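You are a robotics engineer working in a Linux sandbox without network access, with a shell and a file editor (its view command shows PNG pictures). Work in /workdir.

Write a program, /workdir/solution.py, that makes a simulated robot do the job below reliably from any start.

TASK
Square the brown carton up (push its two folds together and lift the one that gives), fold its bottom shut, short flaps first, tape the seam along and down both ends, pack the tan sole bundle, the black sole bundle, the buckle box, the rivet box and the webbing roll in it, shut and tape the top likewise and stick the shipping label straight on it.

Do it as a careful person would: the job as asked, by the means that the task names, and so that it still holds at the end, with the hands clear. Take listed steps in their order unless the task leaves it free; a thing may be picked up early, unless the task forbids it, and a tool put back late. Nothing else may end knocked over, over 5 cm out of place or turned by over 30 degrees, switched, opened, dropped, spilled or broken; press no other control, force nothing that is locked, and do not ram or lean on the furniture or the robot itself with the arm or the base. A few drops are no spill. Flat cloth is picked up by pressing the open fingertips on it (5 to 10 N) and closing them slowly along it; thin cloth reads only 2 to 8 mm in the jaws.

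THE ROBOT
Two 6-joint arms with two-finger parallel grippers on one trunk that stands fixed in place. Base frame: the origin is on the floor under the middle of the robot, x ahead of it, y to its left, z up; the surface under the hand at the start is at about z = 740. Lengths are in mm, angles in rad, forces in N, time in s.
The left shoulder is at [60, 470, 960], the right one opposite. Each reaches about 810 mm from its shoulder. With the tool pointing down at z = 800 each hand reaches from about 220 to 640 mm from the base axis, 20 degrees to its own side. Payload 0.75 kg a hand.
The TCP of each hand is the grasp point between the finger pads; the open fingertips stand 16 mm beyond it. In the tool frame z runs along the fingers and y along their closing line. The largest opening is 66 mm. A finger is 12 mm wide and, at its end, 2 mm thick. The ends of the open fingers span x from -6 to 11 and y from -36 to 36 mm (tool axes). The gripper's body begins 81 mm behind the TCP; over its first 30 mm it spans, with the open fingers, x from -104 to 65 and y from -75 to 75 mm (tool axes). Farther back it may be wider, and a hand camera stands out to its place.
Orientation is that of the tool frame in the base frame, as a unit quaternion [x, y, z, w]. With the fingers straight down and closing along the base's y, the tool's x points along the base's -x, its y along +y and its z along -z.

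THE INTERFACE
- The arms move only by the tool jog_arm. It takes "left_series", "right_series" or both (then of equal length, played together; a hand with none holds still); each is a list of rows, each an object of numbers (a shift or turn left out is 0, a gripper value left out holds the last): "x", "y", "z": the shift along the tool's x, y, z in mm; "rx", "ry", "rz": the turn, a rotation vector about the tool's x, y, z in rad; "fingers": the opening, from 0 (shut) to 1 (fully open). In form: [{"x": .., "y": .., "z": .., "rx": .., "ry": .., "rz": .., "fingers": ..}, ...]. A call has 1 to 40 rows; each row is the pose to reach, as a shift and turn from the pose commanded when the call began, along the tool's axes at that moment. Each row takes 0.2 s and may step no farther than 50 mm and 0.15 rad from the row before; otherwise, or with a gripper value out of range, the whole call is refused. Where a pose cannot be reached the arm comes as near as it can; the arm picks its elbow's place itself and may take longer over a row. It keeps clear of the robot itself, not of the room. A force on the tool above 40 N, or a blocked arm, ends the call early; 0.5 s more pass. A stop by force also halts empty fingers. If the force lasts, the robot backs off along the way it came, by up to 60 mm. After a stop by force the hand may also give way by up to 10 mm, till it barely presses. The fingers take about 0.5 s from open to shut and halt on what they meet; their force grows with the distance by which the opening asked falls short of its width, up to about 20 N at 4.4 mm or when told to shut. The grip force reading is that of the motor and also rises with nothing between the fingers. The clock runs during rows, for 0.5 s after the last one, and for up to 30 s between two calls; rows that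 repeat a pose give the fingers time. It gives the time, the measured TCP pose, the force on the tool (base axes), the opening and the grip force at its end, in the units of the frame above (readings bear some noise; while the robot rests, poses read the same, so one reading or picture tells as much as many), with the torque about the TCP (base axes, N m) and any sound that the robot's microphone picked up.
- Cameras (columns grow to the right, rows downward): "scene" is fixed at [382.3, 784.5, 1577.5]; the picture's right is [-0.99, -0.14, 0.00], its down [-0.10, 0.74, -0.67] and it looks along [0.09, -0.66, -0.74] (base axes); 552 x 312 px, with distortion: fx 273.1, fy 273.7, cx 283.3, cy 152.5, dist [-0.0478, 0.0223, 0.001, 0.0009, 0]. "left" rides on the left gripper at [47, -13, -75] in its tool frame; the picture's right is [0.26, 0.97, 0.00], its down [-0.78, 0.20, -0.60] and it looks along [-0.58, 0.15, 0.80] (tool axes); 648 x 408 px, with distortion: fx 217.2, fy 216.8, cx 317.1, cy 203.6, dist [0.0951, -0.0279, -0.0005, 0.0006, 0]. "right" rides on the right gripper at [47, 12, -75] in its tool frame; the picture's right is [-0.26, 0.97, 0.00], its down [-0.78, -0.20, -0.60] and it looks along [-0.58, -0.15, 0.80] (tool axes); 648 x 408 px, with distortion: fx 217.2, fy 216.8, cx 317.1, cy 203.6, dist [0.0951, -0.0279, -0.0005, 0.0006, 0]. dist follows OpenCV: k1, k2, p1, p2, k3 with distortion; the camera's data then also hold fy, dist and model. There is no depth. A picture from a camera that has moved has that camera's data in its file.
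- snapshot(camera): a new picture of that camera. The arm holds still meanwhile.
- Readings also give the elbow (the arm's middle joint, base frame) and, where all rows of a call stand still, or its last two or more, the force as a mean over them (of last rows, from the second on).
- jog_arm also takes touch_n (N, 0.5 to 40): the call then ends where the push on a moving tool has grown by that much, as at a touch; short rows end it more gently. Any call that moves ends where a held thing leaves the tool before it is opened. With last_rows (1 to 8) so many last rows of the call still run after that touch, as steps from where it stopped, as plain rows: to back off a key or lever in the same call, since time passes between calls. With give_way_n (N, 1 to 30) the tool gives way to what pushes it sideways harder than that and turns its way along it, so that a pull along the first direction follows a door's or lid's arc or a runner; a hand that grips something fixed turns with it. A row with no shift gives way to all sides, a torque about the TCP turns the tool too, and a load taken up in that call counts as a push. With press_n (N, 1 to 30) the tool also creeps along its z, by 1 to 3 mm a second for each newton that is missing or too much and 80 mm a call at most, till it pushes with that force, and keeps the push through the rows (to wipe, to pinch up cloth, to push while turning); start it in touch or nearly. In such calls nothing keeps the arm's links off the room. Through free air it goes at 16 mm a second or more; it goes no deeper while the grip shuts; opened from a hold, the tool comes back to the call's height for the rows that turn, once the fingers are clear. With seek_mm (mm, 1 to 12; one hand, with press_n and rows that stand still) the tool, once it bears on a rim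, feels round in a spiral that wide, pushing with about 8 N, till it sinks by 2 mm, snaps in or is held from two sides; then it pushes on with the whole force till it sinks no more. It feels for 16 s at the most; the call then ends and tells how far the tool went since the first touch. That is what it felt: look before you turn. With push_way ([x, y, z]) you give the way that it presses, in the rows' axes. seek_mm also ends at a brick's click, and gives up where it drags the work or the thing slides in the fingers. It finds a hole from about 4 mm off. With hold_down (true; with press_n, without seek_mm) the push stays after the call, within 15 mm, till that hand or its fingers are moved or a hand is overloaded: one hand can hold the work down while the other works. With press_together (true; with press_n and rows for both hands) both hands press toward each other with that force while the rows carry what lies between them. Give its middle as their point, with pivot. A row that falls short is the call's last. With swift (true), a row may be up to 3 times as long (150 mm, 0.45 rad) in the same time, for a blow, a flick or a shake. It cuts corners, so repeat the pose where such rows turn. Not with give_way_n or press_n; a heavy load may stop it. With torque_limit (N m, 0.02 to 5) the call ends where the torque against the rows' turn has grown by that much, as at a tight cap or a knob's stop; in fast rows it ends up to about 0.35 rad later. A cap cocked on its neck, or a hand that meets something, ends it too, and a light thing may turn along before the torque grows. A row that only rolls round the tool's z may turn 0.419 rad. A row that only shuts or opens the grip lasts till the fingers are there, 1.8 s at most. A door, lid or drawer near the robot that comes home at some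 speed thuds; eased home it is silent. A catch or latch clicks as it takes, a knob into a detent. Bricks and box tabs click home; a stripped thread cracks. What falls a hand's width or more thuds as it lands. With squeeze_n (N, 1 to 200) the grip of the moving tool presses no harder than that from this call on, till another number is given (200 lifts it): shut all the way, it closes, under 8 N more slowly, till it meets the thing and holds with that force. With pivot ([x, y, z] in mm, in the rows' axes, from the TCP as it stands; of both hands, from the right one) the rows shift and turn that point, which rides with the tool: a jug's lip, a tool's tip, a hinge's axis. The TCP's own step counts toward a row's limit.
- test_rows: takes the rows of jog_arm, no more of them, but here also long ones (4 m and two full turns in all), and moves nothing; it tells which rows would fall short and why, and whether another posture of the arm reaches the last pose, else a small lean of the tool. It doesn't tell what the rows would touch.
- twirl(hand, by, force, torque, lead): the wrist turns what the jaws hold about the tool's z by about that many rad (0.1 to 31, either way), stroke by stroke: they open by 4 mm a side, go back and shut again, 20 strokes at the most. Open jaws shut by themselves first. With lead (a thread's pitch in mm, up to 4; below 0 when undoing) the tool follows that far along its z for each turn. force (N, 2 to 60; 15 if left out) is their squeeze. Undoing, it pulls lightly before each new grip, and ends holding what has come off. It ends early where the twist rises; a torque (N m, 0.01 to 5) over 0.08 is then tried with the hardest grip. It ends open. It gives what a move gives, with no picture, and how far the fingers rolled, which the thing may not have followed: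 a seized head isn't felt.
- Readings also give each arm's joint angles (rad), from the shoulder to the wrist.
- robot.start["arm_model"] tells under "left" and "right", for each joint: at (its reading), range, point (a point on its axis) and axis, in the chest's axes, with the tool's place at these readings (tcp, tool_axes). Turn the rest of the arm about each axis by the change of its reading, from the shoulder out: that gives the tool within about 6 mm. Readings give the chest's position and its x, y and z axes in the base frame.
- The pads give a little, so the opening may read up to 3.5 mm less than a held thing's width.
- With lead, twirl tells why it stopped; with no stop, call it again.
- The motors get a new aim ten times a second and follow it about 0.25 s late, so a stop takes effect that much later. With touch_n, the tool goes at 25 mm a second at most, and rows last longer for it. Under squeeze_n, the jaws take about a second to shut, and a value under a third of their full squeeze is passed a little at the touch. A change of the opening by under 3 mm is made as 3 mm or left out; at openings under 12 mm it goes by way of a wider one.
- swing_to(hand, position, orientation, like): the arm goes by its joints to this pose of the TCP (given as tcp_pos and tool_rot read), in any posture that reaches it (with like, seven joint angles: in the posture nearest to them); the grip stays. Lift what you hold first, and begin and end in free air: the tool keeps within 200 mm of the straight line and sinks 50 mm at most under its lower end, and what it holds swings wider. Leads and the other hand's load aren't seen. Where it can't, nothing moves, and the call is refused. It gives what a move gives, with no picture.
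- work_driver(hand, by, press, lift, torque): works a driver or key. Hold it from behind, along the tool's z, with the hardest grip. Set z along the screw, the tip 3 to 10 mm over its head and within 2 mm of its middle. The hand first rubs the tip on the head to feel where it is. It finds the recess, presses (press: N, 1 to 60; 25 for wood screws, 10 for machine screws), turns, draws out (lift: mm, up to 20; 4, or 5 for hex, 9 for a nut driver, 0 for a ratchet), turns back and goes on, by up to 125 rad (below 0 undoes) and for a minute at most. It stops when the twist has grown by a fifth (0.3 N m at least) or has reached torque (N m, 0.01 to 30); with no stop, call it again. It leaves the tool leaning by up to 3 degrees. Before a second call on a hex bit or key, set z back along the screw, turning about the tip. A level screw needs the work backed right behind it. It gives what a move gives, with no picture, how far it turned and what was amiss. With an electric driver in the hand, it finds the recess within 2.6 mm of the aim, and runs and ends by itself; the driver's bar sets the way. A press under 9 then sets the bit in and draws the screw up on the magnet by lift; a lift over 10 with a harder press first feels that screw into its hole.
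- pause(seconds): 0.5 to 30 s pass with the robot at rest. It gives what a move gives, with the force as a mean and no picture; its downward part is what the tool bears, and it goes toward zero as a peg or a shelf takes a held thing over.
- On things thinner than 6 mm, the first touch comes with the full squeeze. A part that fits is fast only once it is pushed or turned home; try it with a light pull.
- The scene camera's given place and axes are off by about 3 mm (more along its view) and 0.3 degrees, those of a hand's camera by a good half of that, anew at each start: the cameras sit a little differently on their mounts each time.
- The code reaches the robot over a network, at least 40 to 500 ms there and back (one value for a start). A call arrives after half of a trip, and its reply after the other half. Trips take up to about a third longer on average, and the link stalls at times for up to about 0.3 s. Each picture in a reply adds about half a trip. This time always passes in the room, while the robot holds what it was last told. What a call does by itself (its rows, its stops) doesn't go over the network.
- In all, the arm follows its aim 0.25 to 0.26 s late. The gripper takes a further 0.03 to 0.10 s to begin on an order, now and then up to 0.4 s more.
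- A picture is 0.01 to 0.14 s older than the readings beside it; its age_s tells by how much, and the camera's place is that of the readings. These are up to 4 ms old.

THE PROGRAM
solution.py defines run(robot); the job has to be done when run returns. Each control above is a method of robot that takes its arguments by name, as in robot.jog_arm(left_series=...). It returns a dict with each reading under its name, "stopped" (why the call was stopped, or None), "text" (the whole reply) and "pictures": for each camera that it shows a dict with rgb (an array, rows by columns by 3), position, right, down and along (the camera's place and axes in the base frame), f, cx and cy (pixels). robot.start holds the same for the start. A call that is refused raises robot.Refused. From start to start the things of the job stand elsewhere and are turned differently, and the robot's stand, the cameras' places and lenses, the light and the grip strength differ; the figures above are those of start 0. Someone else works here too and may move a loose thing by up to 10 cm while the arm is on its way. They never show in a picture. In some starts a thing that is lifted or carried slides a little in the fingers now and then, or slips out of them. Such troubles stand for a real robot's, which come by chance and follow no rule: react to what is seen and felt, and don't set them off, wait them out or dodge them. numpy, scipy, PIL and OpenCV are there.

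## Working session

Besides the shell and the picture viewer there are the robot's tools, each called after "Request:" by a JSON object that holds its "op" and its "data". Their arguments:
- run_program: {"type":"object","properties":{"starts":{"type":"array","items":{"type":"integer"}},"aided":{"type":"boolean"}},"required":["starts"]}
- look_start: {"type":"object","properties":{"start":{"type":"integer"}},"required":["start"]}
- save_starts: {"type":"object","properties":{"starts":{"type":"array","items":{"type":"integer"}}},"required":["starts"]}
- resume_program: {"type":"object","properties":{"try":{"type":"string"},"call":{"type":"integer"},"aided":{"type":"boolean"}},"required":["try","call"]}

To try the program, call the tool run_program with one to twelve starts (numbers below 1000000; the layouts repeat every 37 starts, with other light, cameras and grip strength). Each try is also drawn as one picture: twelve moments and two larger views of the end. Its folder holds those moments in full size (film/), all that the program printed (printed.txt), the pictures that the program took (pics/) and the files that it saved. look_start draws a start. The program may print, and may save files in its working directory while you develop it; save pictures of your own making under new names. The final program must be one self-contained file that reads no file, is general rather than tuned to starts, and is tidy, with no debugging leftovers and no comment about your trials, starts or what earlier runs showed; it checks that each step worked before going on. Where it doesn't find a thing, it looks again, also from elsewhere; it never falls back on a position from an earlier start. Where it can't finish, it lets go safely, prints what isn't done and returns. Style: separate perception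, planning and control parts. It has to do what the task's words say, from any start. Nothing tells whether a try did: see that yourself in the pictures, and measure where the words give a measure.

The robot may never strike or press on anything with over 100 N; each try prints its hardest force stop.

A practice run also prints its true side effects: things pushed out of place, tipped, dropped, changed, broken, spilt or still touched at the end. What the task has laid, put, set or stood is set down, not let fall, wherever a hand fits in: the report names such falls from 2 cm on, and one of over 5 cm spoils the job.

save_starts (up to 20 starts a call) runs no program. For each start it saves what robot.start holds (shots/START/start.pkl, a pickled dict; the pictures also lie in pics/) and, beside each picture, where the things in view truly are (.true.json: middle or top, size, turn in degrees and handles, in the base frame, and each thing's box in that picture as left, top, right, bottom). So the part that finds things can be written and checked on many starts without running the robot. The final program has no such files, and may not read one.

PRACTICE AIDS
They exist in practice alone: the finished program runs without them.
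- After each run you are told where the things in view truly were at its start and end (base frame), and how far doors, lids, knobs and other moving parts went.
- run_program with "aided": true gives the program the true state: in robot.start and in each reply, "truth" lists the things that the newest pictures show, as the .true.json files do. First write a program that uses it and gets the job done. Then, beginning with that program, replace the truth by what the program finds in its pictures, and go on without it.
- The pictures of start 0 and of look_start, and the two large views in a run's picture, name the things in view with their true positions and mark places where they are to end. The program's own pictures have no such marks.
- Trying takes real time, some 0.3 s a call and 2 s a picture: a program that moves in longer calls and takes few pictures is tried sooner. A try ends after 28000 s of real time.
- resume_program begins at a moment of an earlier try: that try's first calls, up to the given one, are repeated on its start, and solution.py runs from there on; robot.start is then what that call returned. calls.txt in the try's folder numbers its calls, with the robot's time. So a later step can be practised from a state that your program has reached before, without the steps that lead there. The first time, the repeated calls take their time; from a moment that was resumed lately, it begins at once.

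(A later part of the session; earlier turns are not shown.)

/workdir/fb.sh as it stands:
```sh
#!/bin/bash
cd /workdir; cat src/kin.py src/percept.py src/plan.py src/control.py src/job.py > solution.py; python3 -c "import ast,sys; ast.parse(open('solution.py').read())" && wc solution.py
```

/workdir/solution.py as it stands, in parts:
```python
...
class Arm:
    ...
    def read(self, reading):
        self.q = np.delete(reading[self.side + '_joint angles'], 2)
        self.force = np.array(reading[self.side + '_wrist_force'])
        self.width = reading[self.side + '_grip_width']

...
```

View /workdir/v/x.png

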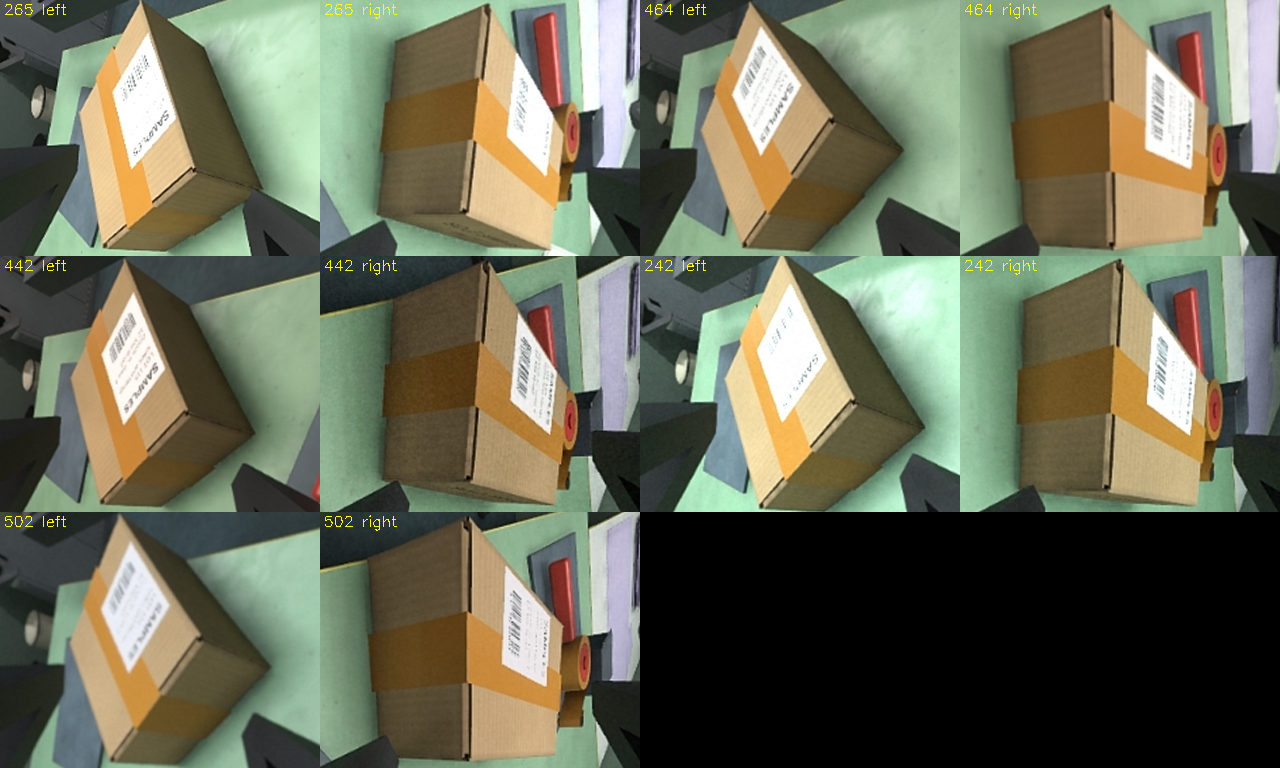

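```bash
cd /workdir && ./fb.sh && python3 - <<'E'
import ast,re,collections
src=open('solution.py').read(); t=ast.parse(src)
defs=set()
for n in ast.walk(t):
    if isinstance(n,(ast.FunctionDef,ast.ClassDef)): defs.add(n.name)
for n in t.body:
    if isinstance(n,ast.Assign):
        for x in ast.walk(n.targets[0]):
            if isinstance(x,ast.Name): defs.add(x.id)
    if isinstance(n,(ast.Import,ast.ImportFrom)):
        for a in n.names: defs.add((a.asname or a.name).split('.')[0])
words=collections.Counter(re.findall(r'\w+',src))
print('unused:',[d for d in defs if words[d]<2 and not d.startswith('__')])
for pat in ('open\(','truth','pickle','print\(','start [0-9]','trial','earlier','debug','TODO','imwrite','\.load\('):
    print(pat,[i+1 for i,l in enumerate(src.split('\n')) if re.search(pat,l)])
print(max(len(l) for l in src.split('\n')))
E
python3 -m pyflakes solution.py 2>/dev/null; sed -n 1,30p solution.py; cp solution.py keep/final_107.py; rm -rf keep/src_107; cp -r src keep/src_107; cat mockall.sh
```

```text
  2754  17344 134626 solution.py
unused: []
open\( []
truth []
pickle []
print\( [2642, 2696, 2742, 2751]
start [0-9] []
trial []
earlier []
debug []
TODO []
imwrite []
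\.load\( []
145
from contextlib import suppress
from copy import copy
from functools import partial
from itertools import product

import cv2
import numpy as np
from scipy.spatial.transform import Rotation

# ======================================================================
# Geometry.  Poses are 4 x 4 matrices in mm; angles are degrees, except joint angles.
# ======================================================================

SIDE = {'left': 1.0, 'right': -1.0}
OTHER = {'left': 'right', 'right': 'left'}
UPPER_ARM, FOREARM, HAND, ELBOW_OFFSET, REACH = 305.8, 300.0, 199.7, 0.1965, 596.0
TIP = 16.0
JOINT_RANGE = np.array([[-3.054, 3.054], [-1.815, 1.221], [0.035, 3.106],
                        [-3.054, 3.054], [-1.832, 2.199], [-3.054, 3.054]])


class Trouble(Exception):
    """A step cannot be carried out or did not work."""


def expect(condition, complaint):
    if not condition:
        raise Trouble(complaint)


#!/bin/bash
# mockall.sh [starts...]
S="${@:-$(seq 0 36)}"
export OMP_NUM_THREADS=1 OPENBLAS_NUM_THREADS=1
echo $S | tr ' ' '\n' | xargs -P 2 -I{} sh -c 'python3 mock.py $FLAGS {} > /tmp/mock_{}.txt 2>&1'
for s in $S; do cat /tmp/mock_$s.txt | cut -c1-170 | tr '\n' '|' | sed 's/  */ /g' | cut -c1-420; echo; done<stdin>:14: SyntaxWarning: invalid escape sequence '\('
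<stdin>:14: SyntaxWarning: invalid escape sequence '\('
<stdin>:14: SyntaxWarning: invalid escape sequence '\.'
```

Request:
{"op": "run_program", "data": {"starts": [519,522,525,528,531,534,537,540,543,546,549,552]}}

```text
start 519: the program ran to its end; ended at 1337 s after 706 calls; force stops 0; side effects: none; picture: runs/107_start519/film.png
truly, at the start (base frame, mm): tan sole bundle middle [405.0, -250.0, 768.0], turned -87.0 degrees; brown carton inside top [395.0, 100.0, 823.0], turned -90.0 degrees; black sole bundle middle [405.0, -340.0, 768.0], turned -87.0 degrees; buckle box middle [560.0, -242.0, 767.0], turned -94.0 degrees; rivet box middle [560.0, -320.0, 765.0], turned -94.0 degrees; webbing roll middle [545.0, -403.0, 761.0], turned -90.0 degrees; shipping label middle [525.0, 460.0, 824.0], turned -90.0 degrees; brown carton left bottom flap middle [353.0, 130.0, 748.0], turned to 0.0 degrees (shut 90.0, open 0.0); brown carton front bottom flap middle [349.0, 100.0, 742.0], turned to 0.0 degrees (shut 90.0, open 0.0); brown carton left wall middle [440.0, 130.0, 748.0], turned to 2.0 degrees (shut 90.0, open 0.0); brown carton back bottom flap middle [349.0, -60.0, 751.0], turned to 0.0 degrees (shut 90.0, open 0.0); red tape gun middle [454.0, 310.0, 778.0], turned 0.0 degrees; brown carton left top flap middle [527.0, 130.0, 748.0], turned to 0.0 degrees (shut 90.0, open 0.0); brown carton front top flap middle [531.0, 100.0, 742.0], turned to 0.0 degrees (shut 90.0, open 0.0); brown carton back wall middle [440.0, -60.0, 751.0], turned to 178.0 degrees (shut 90.0, open 0.0); brown carton back top flap middle [531.0, -60.0, 751.0], turned to 0.0 degrees (shut 90.0, open 0.0)
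truly, at the end (base frame, mm): brown carton middle [446.0, -73.0, 792.0], turned -127.0 degrees; shipping label middle [346.0, -3.0, 845.0], turned -36.0 degrees; red tape gun middle [454.0, 310.0, 778.0], turned 0.0 degrees; tape and label board middle [460.0, 385.0, 744.0], turned -90.0 degrees; sample board middle [470.0, -325.0, 744.0], turned -90.0 degrees; label feeder middle [551.0, 460.0, 786.0], turned -90.0 degrees; brown carton right top flap middle [338.0, -81.0, 839.0], turned to 90.0 degrees (shut 90.0, open 0.0); brown carton right wall middle [313.0, -114.0, 792.0], turned to 90.0 degrees (shut 90.0, open 0.0); brown carton front top flap middle [413.0, -49.0, 843.0], turned to 90.3 degrees (shut 90.0, open 0.0); brown carton left top flap middle [422.0, 33.0, 839.0], turned to 90.0 degrees (shut 90.0, open 0.0); brown carton left wall middle [447.0, 66.0, 792.0], turned to 90.0 degrees (shut 90.0, open 0.0); brown carton back top flap middle [347.0, 0.0, 843.0], turned to 90.2 degrees (shut 90.0, open 0.0); brown carton back wall middle [314.0, 25.0, 792.0], turned to 90.0 degrees (shut 90.0, open 0.0)
truly, parts that move: brown carton left bottom flap turns from 90 (shut) to 0 (open) degrees: 0 at the start, -1.3 to 134.7 on the way, 89.7 at the end; brown carton front bottom flap turns from 90 (shut) to 0 (open) degrees: 0 at the start, -0.9 to 90.3 on the way, 90.1 at the end; brown carton left wall turns from 90 (shut) to 0 (open) degrees: 2 at the start, 2 to 135 on the way, 90 at the end; brown carton back bottom flap turns from 90 (shut) to 0 (open) degrees: 0 at the start, -5.5 to 90.3 on the way, 90 at the end; brown carton left top flap turns from 90 (shut) to 0 (open) degrees: 0 at the start, 0 to 134.8 on the way, 90 at the end; brown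 carton front top flap turns from 90 (shut) to 0 (open) degrees: 0 at the start, -77.6 to 90.3 on the way, 90.3 at the end; brown carton back wall turns from 90 (shut) to 0 (open) degrees: 178 at the start, 45 to 178 on the way, 90 at the end; brown carton back top flap turns from 90 (shut) to 0 (open) degrees: 0 at the start, -78.6 to 90.3 on the way, 90.2 at the end

start 522: the program ran to its end; ended at 1422 s after 720 calls; force stops 0; side effects: none; picture: runs/107_start522/film.png
truly, at the start (base frame, mm): tan sole bundle middle [456.0, -230.0, 768.0], turned -85.0 degrees; brown carton inside top [450.0, 99.0, 823.0], turned -88.0 degrees; black sole bundle middle [459.0, -320.0, 768.0], turned -85.0 degrees; buckle box middle [611.0, -216.0, 767.0], turned -92.0 degrees; rivet box middle [614.0, -294.0, 765.0], turned -92.0 degrees; webbing roll middle [602.0, -378.0, 761.0], turned -88.0 degrees; shipping label middle [571.0, 454.0, 824.0], turned -92.0 degrees; brown carton left bottom flap middle [406.0, 128.0, 748.0], turned to 0.0 degrees (shut 90.0, open 0.0); brown carton front bottom flap middle [403.0, 97.0, 742.0], turned to 0.0 degrees (shut 90.0, open 0.0); brown carton left wall middle [493.0, 131.0, 748.0], turned to 2.0 degrees (shut 90.0, open 0.0); brown carton back bottom flap middle [409.0, -62.0, 751.0], turned to 0.0 degrees (shut 90.0, open 0.0); brown carton back wall middle [501.0, -59.0, 751.0], turned to 178.0 degrees (shut 90.0, open 0.0); brown carton left top flap middle [581.0, 134.0, 748.0], turned to 0.0 degrees (shut 90.0, open 0.0); red tape gun middle [494.0, 308.0, 778.0], turned -2.0 degrees; brown carton front top flap middle [586.0, 104.0, 742.0], turned to 0.0 degrees (shut 90.0, open 0.0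); brown carton back top flap middle [592.0, -55.0, 751.0], turned to 0.0 degrees (shut 90.0, open 0.0)
truly, at the end (base frame, mm): brown carton middle [442.0, -70.0, 792.0], turned -127.0 degrees; shipping label middle [343.0, -1.0, 845.0], turned -37.0 degrees; red tape gun middle [497.0, 309.0, 778.0], turned -2.0 degrees; tape and label board middle [504.0, 382.0, 744.0], turned -92.0 degrees; brown carton right top flap middle [333.0, -77.0, 839.0], turned to 90.0 degrees (shut 90.0, open 0.0); brown carton right wall middle [309.0, -109.0, 792.0], turned to 89.5 degrees (shut 90.0, open 0.0); sample board middle [524.0, -303.0, 744.0], turned -88.0 degrees; label feeder middle [598.0, 453.0, 786.0], turned -92.0 degrees; brown carton front top flap middle [410.0, -45.0, 843.0], turned to 90.3 degrees (shut 90.0, open 0.0); brown carton left top flap middle [420.0, 36.0, 839.0], turned to 90.0 degrees (shut 90.0, open 0.0); brown carton left wall middle [444.0, 68.0, 792.0], turned to 89.5 degrees (shut 90.0, open 0.0); brown carton back top flap middle [343.0, 4.0, 843.0], turned to 90.2 degrees (shut 90.0, open 0.0); brown carton back wall middle [311.0, 29.0, 792.0], turned to 90.5 degrees (shut 90.0, open 0.0)
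truly, parts that move: brown carton left bottom flap turns from 90 (shut) to 0 (open) degrees: 0 at the start, 0 to 129 on the way, 89.8 at the end; brown carton front bottom flap turns from 90 (shut) to 0 (open) degrees: 0 at the start, -0.5 to 90.3 on the way, 90.1 at the end; brown carton left wall turns from 90 (shut) to 0 (open) degrees: 2 at the start, 2 to 135 on the way, 89.5 at the end; brown carton back bottom flap turns from 90 (shut) to 0 (open) degrees: 0 at the start, -6.2 to 90.3 on the way, 90 at the end; brown carton back wall turns from 90 (shut) to 0 (open) degrees: 178 at the start, 45 to 178 on the way, 90.5 at the end; brown carton left top flap turns from 90 (shut) to 0 (open) degrees: 0 at the start, 0 to 134.5 on the way, 90 at the end; brown carton front top flap turns from 90 (shut) to 0 (open) degrees: 0 at the start, -75.6 to 90.3 on the way, 90.3 at the end; brown carton back top flap turns from 90 (shut) to 0 (open) degrees: 0 at the start, -78.4 to 90.3 on the way, 90.2 at the end

start 525: the program ran to its end; ended at 1466 s after 741 calls; force stops 0; side effects: none; picture: runs/107_start525/film.png
truly, at the start (base frame, mm): brown carton middle [413.0, 151.0, 742.0], turned -92.0 degrees; tan sole bundle middle [364.0, -173.0, 768.0], turned -88.0 degrees; brown carton inside top [368.0, 152.0, 823.0], turned -92.0 degrees; black sole bundle middle [363.0, -263.0, 768.0], turned -88.0 degrees; buckle box middle [519.0, -167.0, 767.0], turned -95.0 degrees; rivet box middle [518.0, -245.0, 765.0], turned -95.0 degrees; webbing roll middle [503.0, -328.0, 761.0], turned -91.0 degrees; shipping label middle [525.0, 510.0, 824.0], turned -90.0 degrees; brown carton left bottom flap middle [327.0, 183.0, 748.0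], turned to 0.0 degrees (shut 90.0, open 0.0); brown carton front bottom flap middle [322.0, 153.0, 742.0], turned to 0.0 degrees (shut 90.0, open 0.0); brown carton left wall middle [414.0, 181.0, 748.0], turned to 2.0 degrees (shut 90.0, open 0.0); brown carton back bottom flap middle [317.0, -6.0, 751.0], turned to 0.0 degrees (shut 90.0, open 0.0); brown carton back wall middle [408.0, -9.0, 751.0], turned to 178.0 degrees (shut 90.0, open 0.0); brown carton left top flap middle [501.0, 178.0, 748.0], turned to 0.0 degrees (shut 90.0, open 0.0); brown carton front top flap middle [504.0, 148.0, 742.0], turned to 0.0 degrees (shut 90.0, open 0.0); red tape gun middle [454.0, 360.0, 778.0], turned 0.0 degrees
truly, at the end (base frame, mm): brown carton middle [447.0, -33.0, 792.0], turned -121.0 degrees; shipping label middle [341.0, 23.0, 845.0], turned -31.0 degrees; red tape gun middle [455.0, 362.0, 778.0], turned 1.0 degrees; tape and label board middle [460.0, 435.0, 744.0], turned -90.0 degrees; sample board middle [428.0, -249.0, 744.0], turned -91.0 degrees; label feeder middle [551.0, 510.0, 786.0], turned -90.0 degrees; brown carton left top flap middle [413.0, 67.0, 839.0], turned to 90.0 degrees (shut 90.0, open 0.0); brown carton right top flap middle [338.0, -54.0, 839.0], turned to 90.0 degrees (shut 90.0, open 0.0); brown carton left wall middle [433.0, 103.0, 792.0], turned to 88.1 degrees (shut 90.0, open 0.0); brown carton right wall middle [318.0, -89.0, 792.0], turned to 88.1 degrees (shut 90.0, open 0.0); brown carton back top flap middle [339.0, 26.0, 843.0], turned to 90.2 degrees (shut 90.0, open 0.0); brown carton back wall middle [304.0, 47.0, 792.0], turned to 91.9 degrees (shut 90.0, open 0.0); brown carton front top flap middle [412.0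, -12.0, 843.0], turned to 90.3 degrees (shut 90.0, open 0.0)
truly, parts that move: brown carton left bottom flap turns from 90 (shut) to 0 (open) degrees: 0 at the start, 0 to 138.3 on the way, 89.7 at the end; brown carton front bottom flap turns from 90 (shut) to 0 (open) degrees: 0 at the start, -1.7 to 90.3 on the way, 90.1 at the end; brown carton left wall turns from 90 (shut) to 0 (open) degrees: 2 at the start, 2 to 135 on the way, 88.1 at the end; brown carton back bottom flap turns from 90 (shut) to 0 (open) degrees: 0 at the start, -6 to 90.3 on the way, 90 at the end; brown carton back wall turns from 90 (shut) to 0 (open) degrees: 178 at the start, 45 to 178 on the way, 91.9 at the end; brown carton left top flap turns from 90 (shut) to 0 (open) degrees: 0 at the start, 0 to 135.1 on the way, 90 at the end; brown carton front top flap turns from 90 (shut) to 0 (open) degrees: 0 at the start, -76.6 to 90.3 on the way, 90.3 at the end; brown carton back top flap turns from 90 (shut) to 0 (open) degrees: 0 at the start, -77.5 to 90.3 on the way, 90.2 at the end

start 528: the program ran to its end; ended at 1384 s after 795 calls; force stops 0; side effects: none; picture: runs/107_start528/film.png
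truly, at the start (base frame, mm): tan sole bundle middle [428.0, -230.0, 768.0], turned -96.0 degrees; brown carton inside top [373.0, 99.0, 823.0], turned -87.0 degrees; black sole bundle middle [414.0, -319.0, 768.0], turned -96.0 degrees; buckle box middle [582.0, -246.0, 767.0], turned -103.0 degrees; rivet box middle [570.0, -323.0, 765.0], turned -103.0 degrees; webbing roll middle [543.0, -403.0, 761.0], turned -99.0 degrees; shipping label middle [516.0, 463.0, 824.0], turned -87.0 degrees; brown carton left bottom flap middle [329.0, 126.0, 748.0], turned to 0.0 degrees (shut 90.0, open 0.0); sample board middle [480.0, -314.0, 744.0], turned -99.0 degrees; brown carton front bottom flap middle [326.0, 96.0, 742.0], turned to 0.0 degrees (shut 90.0, open 0.0); brown carton left wall middle [416.0, 131.0, 748.0], turned to 2.0 degrees (shut 90.0, open 0.0); brown carton left top flap middle [503.0, 136.0, 748.0], turned to 0.0 degrees (shut 90.0, open 0.0); brown carton back bottom flap middle [335.0, -64.0, 751.0], turned to 0.0 degrees (shut 90.0, open 0.0); brown carton right wall middle [428.0, -89.0, 745.0], turned to 2.0 degrees (shut 90.0, open 0.0); brown carton front top flap middle [509.0, 106.0, 742.0], turned to 0.0 degrees (shut 90.0, open 0.0); brown carton back wall middle [426.0, -59.0, 751.0], turned to 178.0 degrees (shut 90.0, open 0.0)
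truly, at the end (base frame, mm): brown carton middle [445.0, -70.0, 792.0], turned -127.0 degrees; shipping label middle [346.0, 4.0, 845.0], turned -37.0 degrees; red tape gun middle [457.0, 310.0, 778.0], turned 3.0 degrees; tape and label board middle [456.0, 384.0, 744.0], turned -87.0 degrees; sample board middle [480.0, -315.0, 744.0], turned -99.0 degrees; label feeder middle [542.0, 464.0, 786.0], turned -87.0 degrees; brown carton right top flap middle [338.0, -77.0, 839.0], turned to 90.0 degrees (shut 90.0, open 0.0); brown carton right wall middle [313.0, -109.0, 792.0], turned to 90.1 degrees (shut 90.0, open 0.0); brown carton front top flap middle [413.0, -45.0, 843.0], turned to 90.3 degrees (shut 90.0, open 0.0); brown carton left top flap middle [423.0, 37.0, 839.0], turned to 90.0 degrees (shut 90.0, open 0.0); brown carton left wall middle [448.0, 69.0, 792.0], turned to 90.1 degrees (shut 90.0, open 0.0); brown carton back top flap middle [348.0, 5.0, 843.0], turned to 90.2 degrees (shut 90.0, open 0.0); brown carton back wall middle [315.0, 29.0, 792.0], turned to 89.9 degrees (shut 90.0, open 0.0)
truly, parts that move: brown carton left bottom flap turns from 90 (shut) to 0 (open) degrees: 0 at the start, 0 to 131.5 on the way, 89.7 at the end; brown carton front bottom flap turns from 90 (shut) to 0 (open) degrees: 0 at the start, -1.3 to 90.3 on the way, 90 at the end; brown carton left wall turns from 90 (shut) to 0 (open) degrees: 2 at the start, 2 to 135 on the way, 90.1 at the end; brown carton left top flap turns from 90 (shut) to 0 (open) degrees: 0 at the start, 0 to 135.1 on the way, 90 at the end; brown carton back bottom flap turns from 90 (shut) to 0 (open) degrees: 0 at the start, -5 to 90.3 on the way, 90 at the end; brown carton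 right wall turns from 90 (shut) to 0 (open) degrees: 2 at the start, 2 to 96.3 on the way, 90.1 at the end; brown carton front top flap turns from 90 (shut) to 0 (open) degrees: 0 at the start, -76.9 to 90.3 on the way, 90.3 at the end; brown carton back wall turns from 90 (shut) to 0 (open) degrees: 178 at the start, 45 to 178 on the way, 89.9 at the end

start 531: the program ran to its end; ended at 1572 s after 738 calls; force stops 0; side effects: none; picture: runs/107_start531/film.png
truly, at the start (base frame, mm): tan sole bundle middle [393.0, -295.0, 768.0], turned -79.0 degrees; brown carton inside top [381.0, 64.0, 823.0], turned -93.0 degrees; black sole bundle middle [405.0, -384.0, 768.0], turned -79.0 degrees; buckle box middle [545.0, -266.0, 767.0], turned -86.0 degrees; rivet box middle [556.0, -343.0, 765.0], turned -86.0 degrees; webbing roll middle [553.0, -427.0, 761.0], turned -82.0 degrees; shipping label middle [532.0, 409.0, 824.0], turned -92.0 degrees; sample board middle [468.0, -360.0, 744.0], turned -82.0 degrees; brown carton left bottom flap middle [341.0, 97.0, 748.0], turned to 0.0 degrees (shut 90.0, open 0.0); brown carton right wall middle [415.0, -128.0, 745.0], turned to 2.0 degrees (shut 90.0, open 0.0); brown carton front bottom flap middle [335.0, 67.0, 742.0], turned to 0.0 degrees (shut 90.0, open 0.0); brown carton right top flap middle [502.0, -133.0, 745.0], turned to -0.0 degrees (shut 90.0, open 0.0); brown carton left wall middle [428.0, 92.0, 748.0], turned to 2.0 degrees (shut 90.0, open 0.0); brown carton back wall middle [416.0, -98.0, 751.0], turned to 178.0 degrees (shut 90.0, open 0.0); brown carton back top flap middle [508.0, -104.0, 751.0], turned to 0.0 degrees (shut 90.0, open 0.0); brown carton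 back bottom flap middle [325.0, -93.0, 751.0], turned to 0.0 degrees (shut 90.0, open 0.0)
truly, at the end (base frame, mm): brown carton middle [450.0, -63.0, 792.0], turned -121.0 degrees; shipping label middle [345.0, -5.0, 845.0], turned -31.0 degrees; sample board middle [468.0, -360.0, 744.0], turned -82.0 degrees; red tape gun middle [462.0, 258.0, 778.0], turned -3.0 degrees; tape and label board middle [465.0, 336.0, 744.0], turned -92.0 degrees; label feeder middle [558.0, 408.0, 786.0], turned -92.0 degrees; brown carton right top flap middle [343.0, -82.0, 839.0], turned to 90.0 degrees (shut 90.0, open 0.0); brown carton right wall middle [322.0, -116.0, 792.0], turned to 89.9 degrees (shut 90.0, open 0.0); brown carton front top flap middle [415.0, -42.0, 843.0], turned to 90.3 degrees (shut 90.0, open 0.0); brown carton left top flap middle [416.0, 40.0, 839.0], turned to 90.0 degrees (shut 90.0, open 0.0); brown carton left wall middle [437.0, 75.0, 792.0], turned to 89.9 degrees (shut 90.0, open 0.0); brown carton back top flap middle [344.0, 0.0, 843.0], turned to 90.2 degrees (shut 90.0, open 0.0)
truly, parts that move: brown carton left bottom flap turns from 90 (shut) to 0 (open) degrees: 0 at the start, -0.1 to 137.2 on the way, 89.7 at the end; brown carton right wall turns from 90 (shut) to 0 (open) degrees: 2 at the start, 2 to 92.3 on the way, 89.9 at the end; brown carton front bottom flap turns from 90 (shut) to 0 (open) degrees: 0 at the start, -0.2 to 90.3 on the way, 90 at the end; brown carton right top flap turns from 90 (shut) to 0 (open) degrees: -0 at the start, -0 to 136.2 on the way, 90 at the end; brown carton left wall turns from 90 (shut) to 0 (open) degrees: 2 at the start, 2 to 135 on the way, 89.9 at the end; brown carton back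 wall turns from 90 (shut) to 0 (open) degrees: 178 at the start, 45 to 178 on the way, 90.1 at the end; brown carton back top flap turns from 90 (shut) to 0 (open) degrees: 0 at the start, -78 to 90.3 on the way, 90.2 at the end; brown carton back bottom flap turns from 90 (shut) to 0 (open) degrees: 0 at the start, -5.8 to 90.3 on the way, 90 at the end

start 534: the program ran to its end; ended at 1738 s after 875 calls; force stops 0; side effects: none; picture: runs/107_start534/film.png
truly, at the start (base frame, mm): tan sole bundle middle [471.0, -191.0, 768.0], turned -80.0 degrees; brown carton inside top [426.0, 141.0, 823.0], turned -82.0 degrees; black sole bundle middle [482.0, -280.0, 768.0], turned -80.0 degrees; buckle box middle [624.0, -163.0, 767.0], turned -87.0 degrees; rivet box middle [634.0, -241.0, 765.0], turned -87.0 degrees; webbing roll middle [629.0, -325.0, 761.0], turned -83.0 degrees; shipping label middle [575.0, 510.0, 824.0], turned -90.0 degrees; brown carton left bottom flap middle [380.0, 164.0, 748.0], turned to 0.0 degrees (shut 90.0, open 0.0); brown carton front bottom flap middle [380.0, 134.0, 742.0], turned to 0.0 degrees (shut 90.0, open 0.0); brown carton left wall middle [466.0, 177.0, 748.0], turned to 2.0 degrees (shut 90.0, open 0.0); brown carton back bottom flap middle [403.0, -24.0, 751.0], turned to 0.0 degrees (shut 90.0, open 0.0); brown carton left top flap middle [553.0, 189.0, 748.0], turned to 0.0 degrees (shut 90.0, open 0.0); brown carton back wall middle [493.0, -12.0, 751.0], turned to 178.0 degrees (shut 90.0, open 0.0); brown carton front top flap middle [561.0, 160.0, 742.0], turned to 0.0 degrees (shut 90.0, open 0.0); red tape gun middle [504.0, 360.0, 778.0], turned 0.0 degrees; brown carton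 back top flap middle [583.0, 1.0, 751.0], turned to 0.0 degrees (shut 90.0, open 0.0)
truly, at the end (base frame, mm): brown carton middle [437.0, -71.0, 792.0], turned -130.0 degrees; shipping label middle [346.0, 5.0, 845.0], turned -40.0 degrees; red tape gun middle [511.0, 368.0, 778.0], turned 2.0 degrees; tape and label board middle [510.0, 435.0, 744.0], turned -90.0 degrees; brown carton right top flap middle [329.0, -74.0, 839.0], turned to 90.0 degrees (shut 90.0, open 0.0); brown carton right wall middle [302.0, -105.0, 792.0], turned to 90.0 degrees (shut 90.0, open 0.0); sample board middle [545.0, -257.0, 744.0], turned -83.0 degrees; brown carton front top flap middle [406.0, -45.0, 843.0], turned to 90.3 degrees (shut 90.0, open 0.0); label feeder middle [601.0, 510.0, 786.0], turned -90.0 degrees; brown carton left top flap middle [419.0, 36.0, 839.0], turned to 90.0 degrees (shut 90.0, open 0.0); brown carton left wall middle [445.0, 67.0, 792.0], turned to 90.0 degrees (shut 90.0, open 0.0); brown carton back top flap middle [342.0, 7.0, 843.0], turned to 90.2 degrees (shut 90.0, open 0.0); brown carton back wall middle [311.0, 33.0, 792.0], turned to 90.0 degrees (shut 90.0, open 0.0)
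truly, parts that move: brown carton left bottom flap turns from 90 (shut) to 0 (open) degrees: 0 at the start, 0 to 134.8 on the way, 89.7 at the end; brown carton front bottom flap turns from 90 (shut) to 0 (open) degrees: 0 at the start, -0.9 to 90.3 on the way, 90.1 at the end; brown carton left wall turns from 90 (shut) to 0 (open) degrees: 2 at the start, 2 to 135 on the way, 90 at the end; brown carton back bottom flap turns from 90 (shut) to 0 (open) degrees: 0 at the start, -4.9 to 90.3 on the way, 90 at the end; brown carton left top flap turns from 90 (shut) to 0 (open) degrees: 0 at the start, 0 to 135.6 on the way, 90 at the end; brown carton back wall turns from 90 (shut) to 0 (open) degrees: 178 at the start, 45 to 178 on the way, 90 at the end; brown carton front top flap turns from 90 (shut) to 0 (open) degrees: 0 at the start, -73.9 to 90.3 on the way, 90.3 at the end; brown carton back top flap turns from 90 (shut) to 0 (open) degrees: 0 at the start, -71.1 to 90.3 on the way, 90.2 at the end

start 537: the program ran to its end; ended at 1403 s after 754 calls; force stops 0; side effects: none; picture: runs/107_start537/film.png
truly, at the start (base frame, mm): tan sole bundle middle [345.0, -328.0, 768.0], turned -83.0 degrees; brown carton inside top [325.0, 5.0, 823.0], turned -91.0 degrees; black sole bundle middle [351.0, -418.0, 768.0], turned -83.0 degrees; buckle box middle [499.0, -310.0, 767.0], turned -90.0 degrees; rivet box middle [504.0, -388.0, 765.0], turned -90.0 degrees; webbing roll middle [495.0, -472.0, 761.0], turned -86.0 degrees; shipping label middle [485.0, 354.0, 824.0], turned -91.0 degrees; sample board middle [415.0, -399.0, 744.0], turned -86.0 degrees; brown carton left wall middle [370.0, 34.0, 748.0], turned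 to 2.0 degrees (shut 90.0, open 0.0); brown carton left bottom flap middle [283.0, 35.0, 748.0], turned to 0.0 degrees (shut 90.0, open 0.0); brown carton front bottom flap middle [279.0, 5.0, 742.0], turned to 0.0 degrees (shut 90.0, open 0.0); brown carton left top flap middle [458.0, 33.0, 748.0], turned to 0.0 degrees (shut 90.0, open 0.0); brown carton right wall middle [368.0, -186.0, 745.0], turned to 2.0 degrees (shut 90.0, open 0.0); red tape gun middle [411.0, 206.0, 778.0], turned -1.0 degrees; brown carton right top flap middle [455.0, -187.0, 745.0], turned to -0.0 degrees (shut 90.0, open 0.0); brown carton front top flap middle [461.0, 3.0, 742.0], turned to 0.0 degrees (shut 90.0, open 0.0)
truly, at the end (base frame, mm): brown carton middle [442.0, -103.0, 792.0], turned -138.0 degrees; shipping label middle [360.0, -14.0, 845.0], turned -48.0 degrees; sample board middle [415.0, -399.0, 744.0], turned -86.0 degrees; label feeder middle [512.0, 354.0, 786.0], turned -91.0 degrees; tape and label board middle [419.0, 281.0, 744.0], turned -91.0 degrees; red tape gun middle [416.0, 214.0, 778.0], turned 1.0 degrees; brown carton right top flap middle [334.0, -89.0, 839.0], turned to 90.0 degrees (shut 90.0, open 0.0); brown carton right wall middle [304.0, -116.0, 792.0], turned to 90.0 degrees (shut 90.0, open 0.0); brown carton front top flap middle [415.0, -72.0, 843.0], turned to 90.3 degrees (shut 90.0, open 0.0); brown carton back top flap middle [360.0, -11.0, 843.0], turned to 90.2 degrees (shut 90.0, open 0.0)
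truly, parts that move: brown carton left wall turns from 90 (shut) to 0 (open) degrees: 2 at the start, 2 to 135 on the way, 90 at the end; brown carton left bottom flap turns from 90 (shut) to 0 (open) degrees: 0 at the start, 0 to 136.2 on the way, 89.8 at the end; brown carton front bottom flap turns from 90 (shut) to 0 (open) degrees: 0 at the start, 0 to 90.3 on the way, 90.1 at the end; brown carton left top flap turns from 90 (shut) to 0 (open) degrees: 0 at the start, 0 to 134.7 on the way, 90 at the end; brown carton right wall turns from 90 (shut) to 0 (open) degrees: 2 at the start, 2 to 92.2 on the way, 90 at the end; brown carton right top flap turns from 90 (shut) to 0 (open) degrees: -0 at the start, -0 to 134.8 on the way, 90 at the end; brown carton front top flap turns from 90 (shut) to 0 (open) degrees: 0 at the start, -70.5 to 90.3 on the way, 90.3 at the end; brown carton back wall turns from 90 (shut) to 0 (open) degrees: 178 at the start, 45 to 178 on the way, 90 at the end

start 540: the program ran to its end; ended at 1406 s after 758 calls; force stops 0; side effects: none; picture: runs/107_start540/film.png
truly, at the start (base frame, mm): brown carton middle [484.0, 60.0, 742.0], turned -96.0 degrees; tan sole bundle middle [381.0, -439.0, 768.0], turned -4.0 degrees; brown carton inside top [439.0, 65.0, 823.0], turned -96.0 degrees; black sole bundle middle [470.0, -449.0, 768.0], turned -4.0 degrees; buckle box middle [391.0, -284.0, 767.0], turned -11.0 degrees; rivet box middle [469.0, -293.0, 765.0], turned -11.0 degrees; webbing roll middle [549.0, -317.0, 761.0], turned -7.0 degrees; shipping label middle [575.0, 410.0, 824.0], turned -90.0 degrees; brown carton left bottom flap middle [400.0, 100.0, 748.0], turned to 0.0 degrees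 (shut 90.0, open 0.0); brown carton front bottom flap middle [393.0, 70.0, 742.0], turned to 0.0 degrees (shut 90.0, open 0.0); brown carton left wall middle [487.0, 90.0, 748.0], turned to 2.0 degrees (shut 90.0, open 0.0); sample board middle [463.0, -383.0, 744.0], turned -7.0 degrees; brown carton back bottom flap middle [375.0, -89.0, 751.0], turned to 0.0 degrees (shut 90.0, open 0.0); brown carton right bottom flap middle [376.0, -119.0, 745.0], turned to -0.0 degrees (shut 90.0, open 0.0); brown carton right wall middle [463.0, -129.0, 745.0], turned to 2.0 degrees (shut 90.0, open 0.0); red tape gun middle [504.0, 260.0, 778.0], turned 0.0 degrees
truly, at the end (base frame, mm): brown carton middle [449.0, -70.0, 792.0], turned -125.0 degrees; shipping label middle [348.0, -2.0, 845.0], turned -36.0 degrees; sample board middle [463.0, -383.0, 744.0], turned -7.0 degrees; brown carton right top flap middle [340.0, -82.0, 839.0], turned to 90.0 degrees (shut 90.0, open 0.0); red tape gun middle [506.0, 263.0, 778.0], turned 1.0 degrees; tape and label board middle [510.0, 335.0, 744.0], turned -90.0 degrees; brown carton right wall middle [317.0, -115.0, 792.0], turned to 89.3 degrees (shut 90.0, open 0.0); label feeder middle [601.0, 410.0, 786.0], turned -90.0 degrees; brown carton front top flap middle [416.0, -47.0, 843.0], turned to 90.3 degrees (shut 90.0, open 0.0); brown carton left top flap middle [423.0, 34.0, 839.0], turned to 90.0 degrees (shut 90.0, open 0.0); brown carton left wall middle [446.0, 68.0, 792.0], turned to 89.3 degrees (shut 90.0, open 0.0); brown carton back top flap middle [347.0, -1.0, 843.0], turned to 90.2 degrees (shut 90.0, open 0.0)
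truly, parts that move: brown carton left bottom flap turns from 90 (shut) to 0 (open) degrees: 0 at the start, 0 to 135.2 on the way, 89.8 at the end; brown carton front bottom flap turns from 90 (shut) to 0 (open) degrees: 0 at the start, -0.9 to 90.3 on the way, 90 at the end; brown carton left wall turns from 90 (shut) to 0 (open) degrees: 2 at the start, 2 to 135 on the way, 89.3 at the end; brown carton back bottom flap turns from 90 (shut) to 0 (open) degrees: 0 at the start, -6.3 to 90.3 on the way, 90 at the end; brown carton right bottom flap turns from 90 (shut) to 0 (open) degrees: -0 at the start, -0 to 139.5 on the way, 89.7 at the end; brown carton right wall turns from 90 (shut) to 0 (open) degrees: 2 at the start, 2 to 92.3 on the way, 89.3 at the end; brown carton back wall turns from 90 (shut) to 0 (open) degrees: 178 at the start, 45 to 178 on the way, 90.7 at the end; brown carton left top flap turns from 90 (shut) to 0 (open) degrees: 0 at the start, 0 to 136.3 on the way, 90 at the end

start 543: the program ran to its end; ended at 1236 s after 712 calls; force stops 0; side effects: none; picture: runs/107_start543/film.png
truly, at the start (base frame, mm): brown carton middle [426.0, 95.0, 742.0], turned -74.0 degrees; tan sole bundle middle [393.0, -244.0, 768.0], turned -83.0 degrees; brown carton inside top [383.0, 83.0, 823.0], turned -74.0 degrees; black sole bundle middle [400.0, -334.0, 768.0], turned -83.0 degrees; buckle box middle [547.0, -224.0, 767.0], turned -90.0 degrees; rivet box middle [553.0, -302.0, 765.0], turned -90.0 degrees; webbing roll middle [544.0, -386.0, 761.0], turned -86.0 degrees; shipping label middle [521.0, 457.0, 824.0], turned -91.0 degrees; sample board middle [463.0, -314.0, 744.0], turned -86.0 degrees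; brown carton back bottom flap middle [381.0, -83.0, 751.0], turned to 0.0 degrees (shut 90.0, open 0.0); brown carton left bottom flap middle [334.0, 101.0, 748.0], turned to 0.0 degrees (shut 90.0, open 0.0); brown carton front bottom flap middle [338.0, 71.0, 742.0], turned to 0.0 degrees (shut 90.0, open 0.0); brown carton back wall middle [469.0, -59.0, 751.0], turned to 178.0 degrees (shut 90.0, open 0.0); brown carton left wall middle [418.0, 124.0, 748.0], turned to 2.0 degrees (shut 90.0, open 0.0); brown carton back top flap middle [557.0, -34.0, 751.0], turned to 0.0 degrees (shut 90.0, open 0.0); brown carton left top flap middle [502.0, 148.0, 748.0], turned to 0.0 degrees (shut 90.0, open 0.0)
truly, at the end (base frame, mm): brown carton middle [451.0, -77.0, 792.0], turned -128.0 degrees; shipping label middle [353.0, -5.0, 845.0], turned -36.0 degrees; red tape gun middle [449.0, 316.0, 778.0], turned 0.0 degrees; tape and label board middle [454.0, 384.0, 744.0], turned -91.0 degrees; sample board middle [463.0, -314.0, 744.0], turned -86.0 degrees; label feeder middle [547.0, 457.0, 786.0], turned -91.0 degrees; brown carton right top flap middle [343.0, -83.0, 839.0], turned to 90.0 degrees (shut 90.0, open 0.0); brown carton right wall middle [318.0, -115.0, 792.0], turned to 90.0 degrees (shut 90.0, open 0.0); brown carton front top flap middle [419.0, -52.0, 843.0], turned to 90.3 degrees (shut 90.0, open 0.0); brown carton left top flap middle [430.0, 30.0, 839.0], turned to 90.0 degrees (shut 90.0, open 0.0); brown carton left wall middle [455.0, 62.0, 792.0], turned to 90.0 degrees (shut 90.0, open 0.0); brown carton back top flap middle [354.0, -2.0, 843.0], turned to 90.2 degrees (shut 90.0, open 0.0); brown carton back wall middle [322.0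, 23.0, 792.0], turned to 90.0 degrees (shut 90.0, open 0.0)
truly, parts that move: brown carton back bottom flap turns from 90 (shut) to 0 (open) degrees: 0 at the start, -6 to 90.3 on the way, 90 at the end; brown carton left bottom flap turns from 90 (shut) to 0 (open) degrees: 0 at the start, 0 to 133.8 on the way, 89.7 at the end; brown carton front bottom flap turns from 90 (shut) to 0 (open) degrees: 0 at the start, -0.4 to 90.3 on the way, 90.1 at the end; brown carton back wall turns from 90 (shut) to 0 (open) degrees: 178 at the start, 45 to 178 on the way, 90 at the end; brown carton left wall turns from 90 (shut) to 0 (open) degrees: 2 at the start, 2 to 135 on the way, 90 at the end; brown carton back top flap turns from 90 (shut) to 0 (open) degrees: 0 at the start, -77.9 to 90.3 on the way, 90.2 at the end; brown carton left top flap turns from 90 (shut) to 0 (open) degrees: 0 at the start, 0 to 135.1 on the way, 90 at the end; brown carton right bottom flap turns from 90 (shut) to 0 (open) degrees: -0 at the start, -0 to 139.7 on the way, 89.7 at the end

start 546: the program ran to its end; ended at 1442 s after 775 calls; force stops 0; side effects: none; picture: runs/107_start546/film.png
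truly, at the start (base frame, mm): tan sole bundle middle [426.0, -172.0, 768.0], turned -84.0 degrees; brown carton inside top [395.0, 150.0, 823.0], turned -90.0 degrees; black sole bundle middle [431.0, -262.0, 768.0], turned -84.0 degrees; buckle box middle [581.0, -157.0, 767.0], turned -91.0 degrees; rivet box middle [585.0, -234.0, 765.0], turned -91.0 degrees; webbing roll middle [574.0, -318.0, 761.0], turned -87.0 degrees; shipping label middle [517.0, 510.0, 824.0], turned -86.0 degrees; brown carton left wall middle [440.0, 180.0, 748.0], turned to 2.0 degrees (shut 90.0, open 0.0); brown carton left bottom flap middle [353.0, 180.0, 748.0], turned to 0.0 degrees (shut 90.0, open 0.0); brown carton front bottom flap middle [349.0, 150.0, 742.0], turned to 0.0 degrees (shut 90.0, open 0.0); red tape gun middle [455.0, 356.0, 778.0], turned 4.0 degrees; brown carton left top flap middle [527.0, 180.0, 748.0], turned to 0.0 degrees (shut 90.0, open 0.0); brown carton right bottom flap middle [353.0, -40.0, 745.0], turned to -0.0 degrees (shut 90.0, open 0.0); brown carton back bottom flap middle [349.0, -10.0, 751.0], turned to 0.0 degrees (shut 90.0, open 0.0); brown carton front top flap middle [531.0, 150.0, 742.0], turned to 0.0 degrees (shut 90.0, open 0.0); brown carton back wall middle [440.0, -10.0, 751.0], turned to 178.0 degrees (shut 90.0, open 0.0)
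truly, at the end (base frame, mm): brown carton middle [448.0, -45.0, 792.0], turned -129.0 degrees; shipping label middle [353.0, 31.0, 845.0], turned -39.0 degrees; red tape gun middle [457.0, 359.0, 778.0], turned 5.0 degrees; tape and label board middle [457.0, 431.0, 744.0], turned -86.0 degrees; label feeder middle [543.0, 512.0, 786.0], turned -86.0 degrees; sample board middle [495.0, -245.0, 744.0], turned -87.0 degrees; brown carton right top flap middle [340.0, -48.0, 839.0], turned to 90.0 degrees (shut 90.0, open 0.0); brown carton left top flap middle [430.0, 62.0, 839.0], turned to 90.0 degrees (shut 90.0, open 0.0); brown carton right wall middle [314.0, -80.0, 792.0], turned to 90.0 degrees (shut 90.0, open 0.0); brown carton back top flap middle [353.0, 33.0, 843.0], turned to 90.2 degrees (shut 90.0, open 0.0); brown carton left wall middle [456.0, 93.0, 792.0], turned to 90.0 degrees (shut 90.0, open 0.0); brown carton back wall middle [321.0, 59.0, 792.0], turned to 90.0 degrees (shut 90.0, open 0.0); brown carton front top flap middle [416.0, -20.0, 843.0], turned to 90.3 degrees (shut 90.0, open 0.0)
truly, parts that move: brown carton left wall turns from 90 (shut) to 0 (open) degrees: 2 at the start, 2 to 135 on the way, 90 at the end; brown carton left bottom flap turns from 90 (shut) to 0 (open) degrees: 0 at the start, 0 to 134 on the way, 89.7 at the end; brown carton front bottom flap turns from 90 (shut) to 0 (open) degrees: 0 at the start, -0.5 to 90.3 on the way, 90 at the end; brown carton left top flap turns from 90 (shut) to 0 (open) degrees: 0 at the start, 0 to 135 on the way, 90 at the end; brown carton right bottom flap turns from 90 (shut) to 0 (open) degrees: -0 at the start, -0.9 to 129.8 on the way, 89.7 at the end; brown carton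 back bottom flap turns from 90 (shut) to 0 (open) degrees: 0 at the start, -5.9 to 90.3 on the way, 90 at the end; brown carton front top flap turns from 90 (shut) to 0 (open) degrees: 0 at the start, -73.9 to 90.3 on the way, 90.3 at the end; brown carton back wall turns from 90 (shut) to 0 (open) degrees: 178 at the start, 45 to 178 on the way, 90 at the end
Trouble: the right hand has missed the flap

start 549: the program ran to its end; ended at 1474 s after 759 calls; force stops 0; side effects: none; picture: runs/107_start549/film.png
truly, at the start (base frame, mm): tan sole bundle middle [357.0, -346.0, 768.0], turned -87.0 degrees; brown carton inside top [322.0, -31.0, 823.0], turned -89.0 degrees; black sole bundle middle [357.0, -436.0, 768.0], turned -87.0 degrees; buckle box middle [512.0, -339.0, 767.0], turned -94.0 degrees; rivet box middle [512.0, -417.0, 765.0], turned -94.0 degrees; webbing roll middle [497.0, -500.0, 761.0], turned -90.0 degrees; shipping label middle [486.0, 360.0, 824.0], turned -88.0 degrees; sample board middle [422.0, -422.0, 744.0], turned -90.0 degrees; brown carton left bottom flap middle [278.0, -2.0, 748.0], turned to 0.0 degrees (shut 90.0, open 0.0); brown carton left wall middle [366.0, 0.0, 748.0], turned to 2.0 degrees (shut 90.0, open 0.0); brown carton front bottom flap middle [275.0, -32.0, 742.0], turned to 0.0 degrees (shut 90.0, open 0.0); brown carton right top flap middle [457.0, -219.0, 745.0], turned to -0.0 degrees (shut 90.0, open 0.0); brown carton right wall middle [370.0, -221.0, 745.0], turned to 2.0 degrees (shut 90.0, open 0.0); brown carton back top flap middle [460.0, -189.0, 751.0], turned to 0.0 degrees (shut 90.0, open 0.0); brown carton back wall middle [369.0, -190.0, 751.0], turned to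 178.0 degrees (shut 90.0, open 0.0); brown carton left top flap middle [453.0, 1.0, 748.0], turned to 0.0 degrees (shut 90.0, open 0.0)
truly, at the end (base frame, mm): brown carton middle [444.0, -98.0, 792.0], turned -130.0 degrees; shipping label middle [350.0, -25.0, 845.0], turned -40.0 degrees; sample board middle [422.0, -422.0, 744.0], turned -90.0 degrees; label feeder middle [513.0, 361.0, 786.0], turned -88.0 degrees; tape and label board middle [424.0, 284.0, 744.0], turned -88.0 degrees; red tape gun middle [423.0, 210.0, 778.0], turned 4.0 degrees; brown carton right top flap middle [334.0, -102.0, 839.0], turned to 90.0 degrees (shut 90.0, open 0.0); brown carton right wall middle [309.0, -133.0, 792.0], turned to 88.9 degrees (shut 90.0, open 0.0); brown carton front top flap middle [413.0, -72.0, 843.0], turned to 90.3 degrees (shut 90.0, open 0.0); brown carton back top flap middle [347.0, -22.0, 843.0], turned to 90.2 degrees (shut 90.0, open 0.0); brown carton left top flap middle [426.0, 7.0, 839.0], turned to 90.0 degrees (shut 90.0, open 0.0)
truly, parts that move: brown carton left bottom flap turns from 90 (shut) to 0 (open) degrees: 0 at the start, 0 to 134.4 on the way, 89.7 at the end; brown carton left wall turns from 90 (shut) to 0 (open) degrees: 2 at the start, 2 to 135 on the way, 88.9 at the end; brown carton front bottom flap turns from 90 (shut) to 0 (open) degrees: 0 at the start, -0.5 to 90.3 on the way, 90 at the end; brown carton right top flap turns from 90 (shut) to 0 (open) degrees: -0 at the start, -0 to 135.2 on the way, 90 at the end; brown carton right wall turns from 90 (shut) to 0 (open) degrees: 2 at the start, 2 to 92.7 on the way, 88.9 at the end; brown carton back top flap turns from 90 (shut) to 0 (open) degrees: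 0 at the start, -78.5 to 90.3 on the way, 90.2 at the end; brown carton back wall turns from 90 (shut) to 0 (open) degrees: 178 at the start, 45 to 178 on the way, 91.1 at the end; brown carton left top flap turns from 90 (shut) to 0 (open) degrees: 0 at the start, 0 to 135.4 on the way, 90 at the end
Trouble: a move was stopped: stopped in row 9 (left hand): the held thing left the tool; the commanded pose is now the measured one

start 552: the program ran to its end; ended at 1522 s after 766 calls; force stops 0; side effects: none; picture: runs/107_start552/film.png
truly, at the start (base frame, mm): tan sole bundle middle [387.0, -279.0, 768.0], turned -87.0 degrees; brown carton inside top [384.0, 48.0, 823.0], turned -91.0 degrees; black sole bundle middle [386.0, -369.0, 768.0], turned -87.0 degrees; buckle box middle [542.0, -272.0, 767.0], turned -94.0 degrees; rivet box middle [541.0, -350.0, 765.0], turned -94.0 degrees; webbing roll middle [526.0, -433.0, 761.0], turned -90.0 degrees; shipping label middle [493.0, 405.0, 824.0], turned -92.0 degrees; brown carton left bottom flap middle [342.0, 79.0, 748.0], turned to 0.0 degrees (shut 90.0, open 0.0); brown carton front bottom flap middle [337.0, 49.0, 742.0], turned to 0.0 degrees (shut 90.0, open 0.0); sample board middle [451.0, -355.0, 744.0], turned -90.0 degrees; brown carton left wall middle [429.0, 78.0, 748.0], turned to 2.0 degrees (shut 90.0, open 0.0); brown carton back bottom flap middle [334.0, -111.0, 751.0], turned to 0.0 degrees (shut 90.0, open 0.0); brown carton right wall middle [425.0, -143.0, 745.0], turned to 2.0 degrees (shut 90.0, open 0.0); brown carton right bottom flap middle [338.0, -141.0, 745.0], turned to -0.0 degrees (shut 90.0, open 0.0); brown carton back wall middle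 [426.0, -112.0, 751.0], turned to 178.0 degrees (shut 90.0, open 0.0); red tape gun middle [417.0, 257.0, 778.0], turned -2.0 degrees
truly, at the end (base frame, mm): brown carton middle [448.0, -74.0, 792.0], turned -126.0 degrees; shipping label middle [351.0, -4.0, 845.0], turned -36.0 degrees; red tape gun middle [418.0, 257.0, 778.0], turned -2.0 degrees; tape and label board middle [426.0, 331.0, 744.0], turned -92.0 degrees; label feeder middle [519.0, 404.0, 786.0], turned -92.0 degrees; sample board middle [451.0, -355.0, 744.0], turned -90.0 degrees; brown carton right top flap middle [340.0, -83.0, 839.0], turned to 90.0 degrees (shut 90.0, open 0.0); brown carton right wall middle [316.0, -116.0, 792.0], turned to 89.6 degrees (shut 90.0, open 0.0); brown carton front top flap middle [416.0, -50.0, 843.0], turned to 90.3 degrees (shut 90.0, open 0.0); brown carton left top flap middle [424.0, 32.0, 839.0], turned to 90.0 degrees (shut 90.0, open 0.0); brown carton left wall middle [448.0, 65.0, 792.0], turned to 89.6 degrees (shut 90.0, open 0.0); brown carton back top flap middle [349.0, -2.0, 843.0], turned to 90.2 degrees (shut 90.0, open 0.0); brown carton back wall middle [316.0, 22.0, 792.0], turned to 90.4 degrees (shut 90.0, open 0.0)
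truly, parts that move: brown carton left bottom flap turns from 90 (shut) to 0 (open) degrees: 0 at the start, 0 to 134.5 on the way, 89.8 at the end; brown carton front bottom flap turns from 90 (shut) to 0 (open) degrees: 0 at the start, -0.3 to 90.3 on the way, 90 at the end; brown carton left wall turns from 90 (shut) to 0 (open) degrees: 2 at the start, 2 to 135 on the way, 89.6 at the end; brown carton back bottom flap turns from 90 (shut) to 0 (open) degrees: 0 at the start, -5.7 to 90.3 on the way, 90 at the end; brown carton right wall turns from 90 (shut) to 0 (open) degrees: 2 at the start, 2 to 92.3 on the way, 89.6 at the end; brown carton right bottom flap turns from 90 (shut) to 0 (open) degrees: -0 at the start, -0 to 135.6 on the way, 89.7 at the end; brown carton back wall turns from 90 (shut) to 0 (open) degrees: 178 at the start, 45 to 178 on the way, 90.4 at the end; brown carton right top flap turns from 90 (shut) to 0 (open) degrees: -0 at the start, -0 to 135.2 on the way, 90 at the end
```

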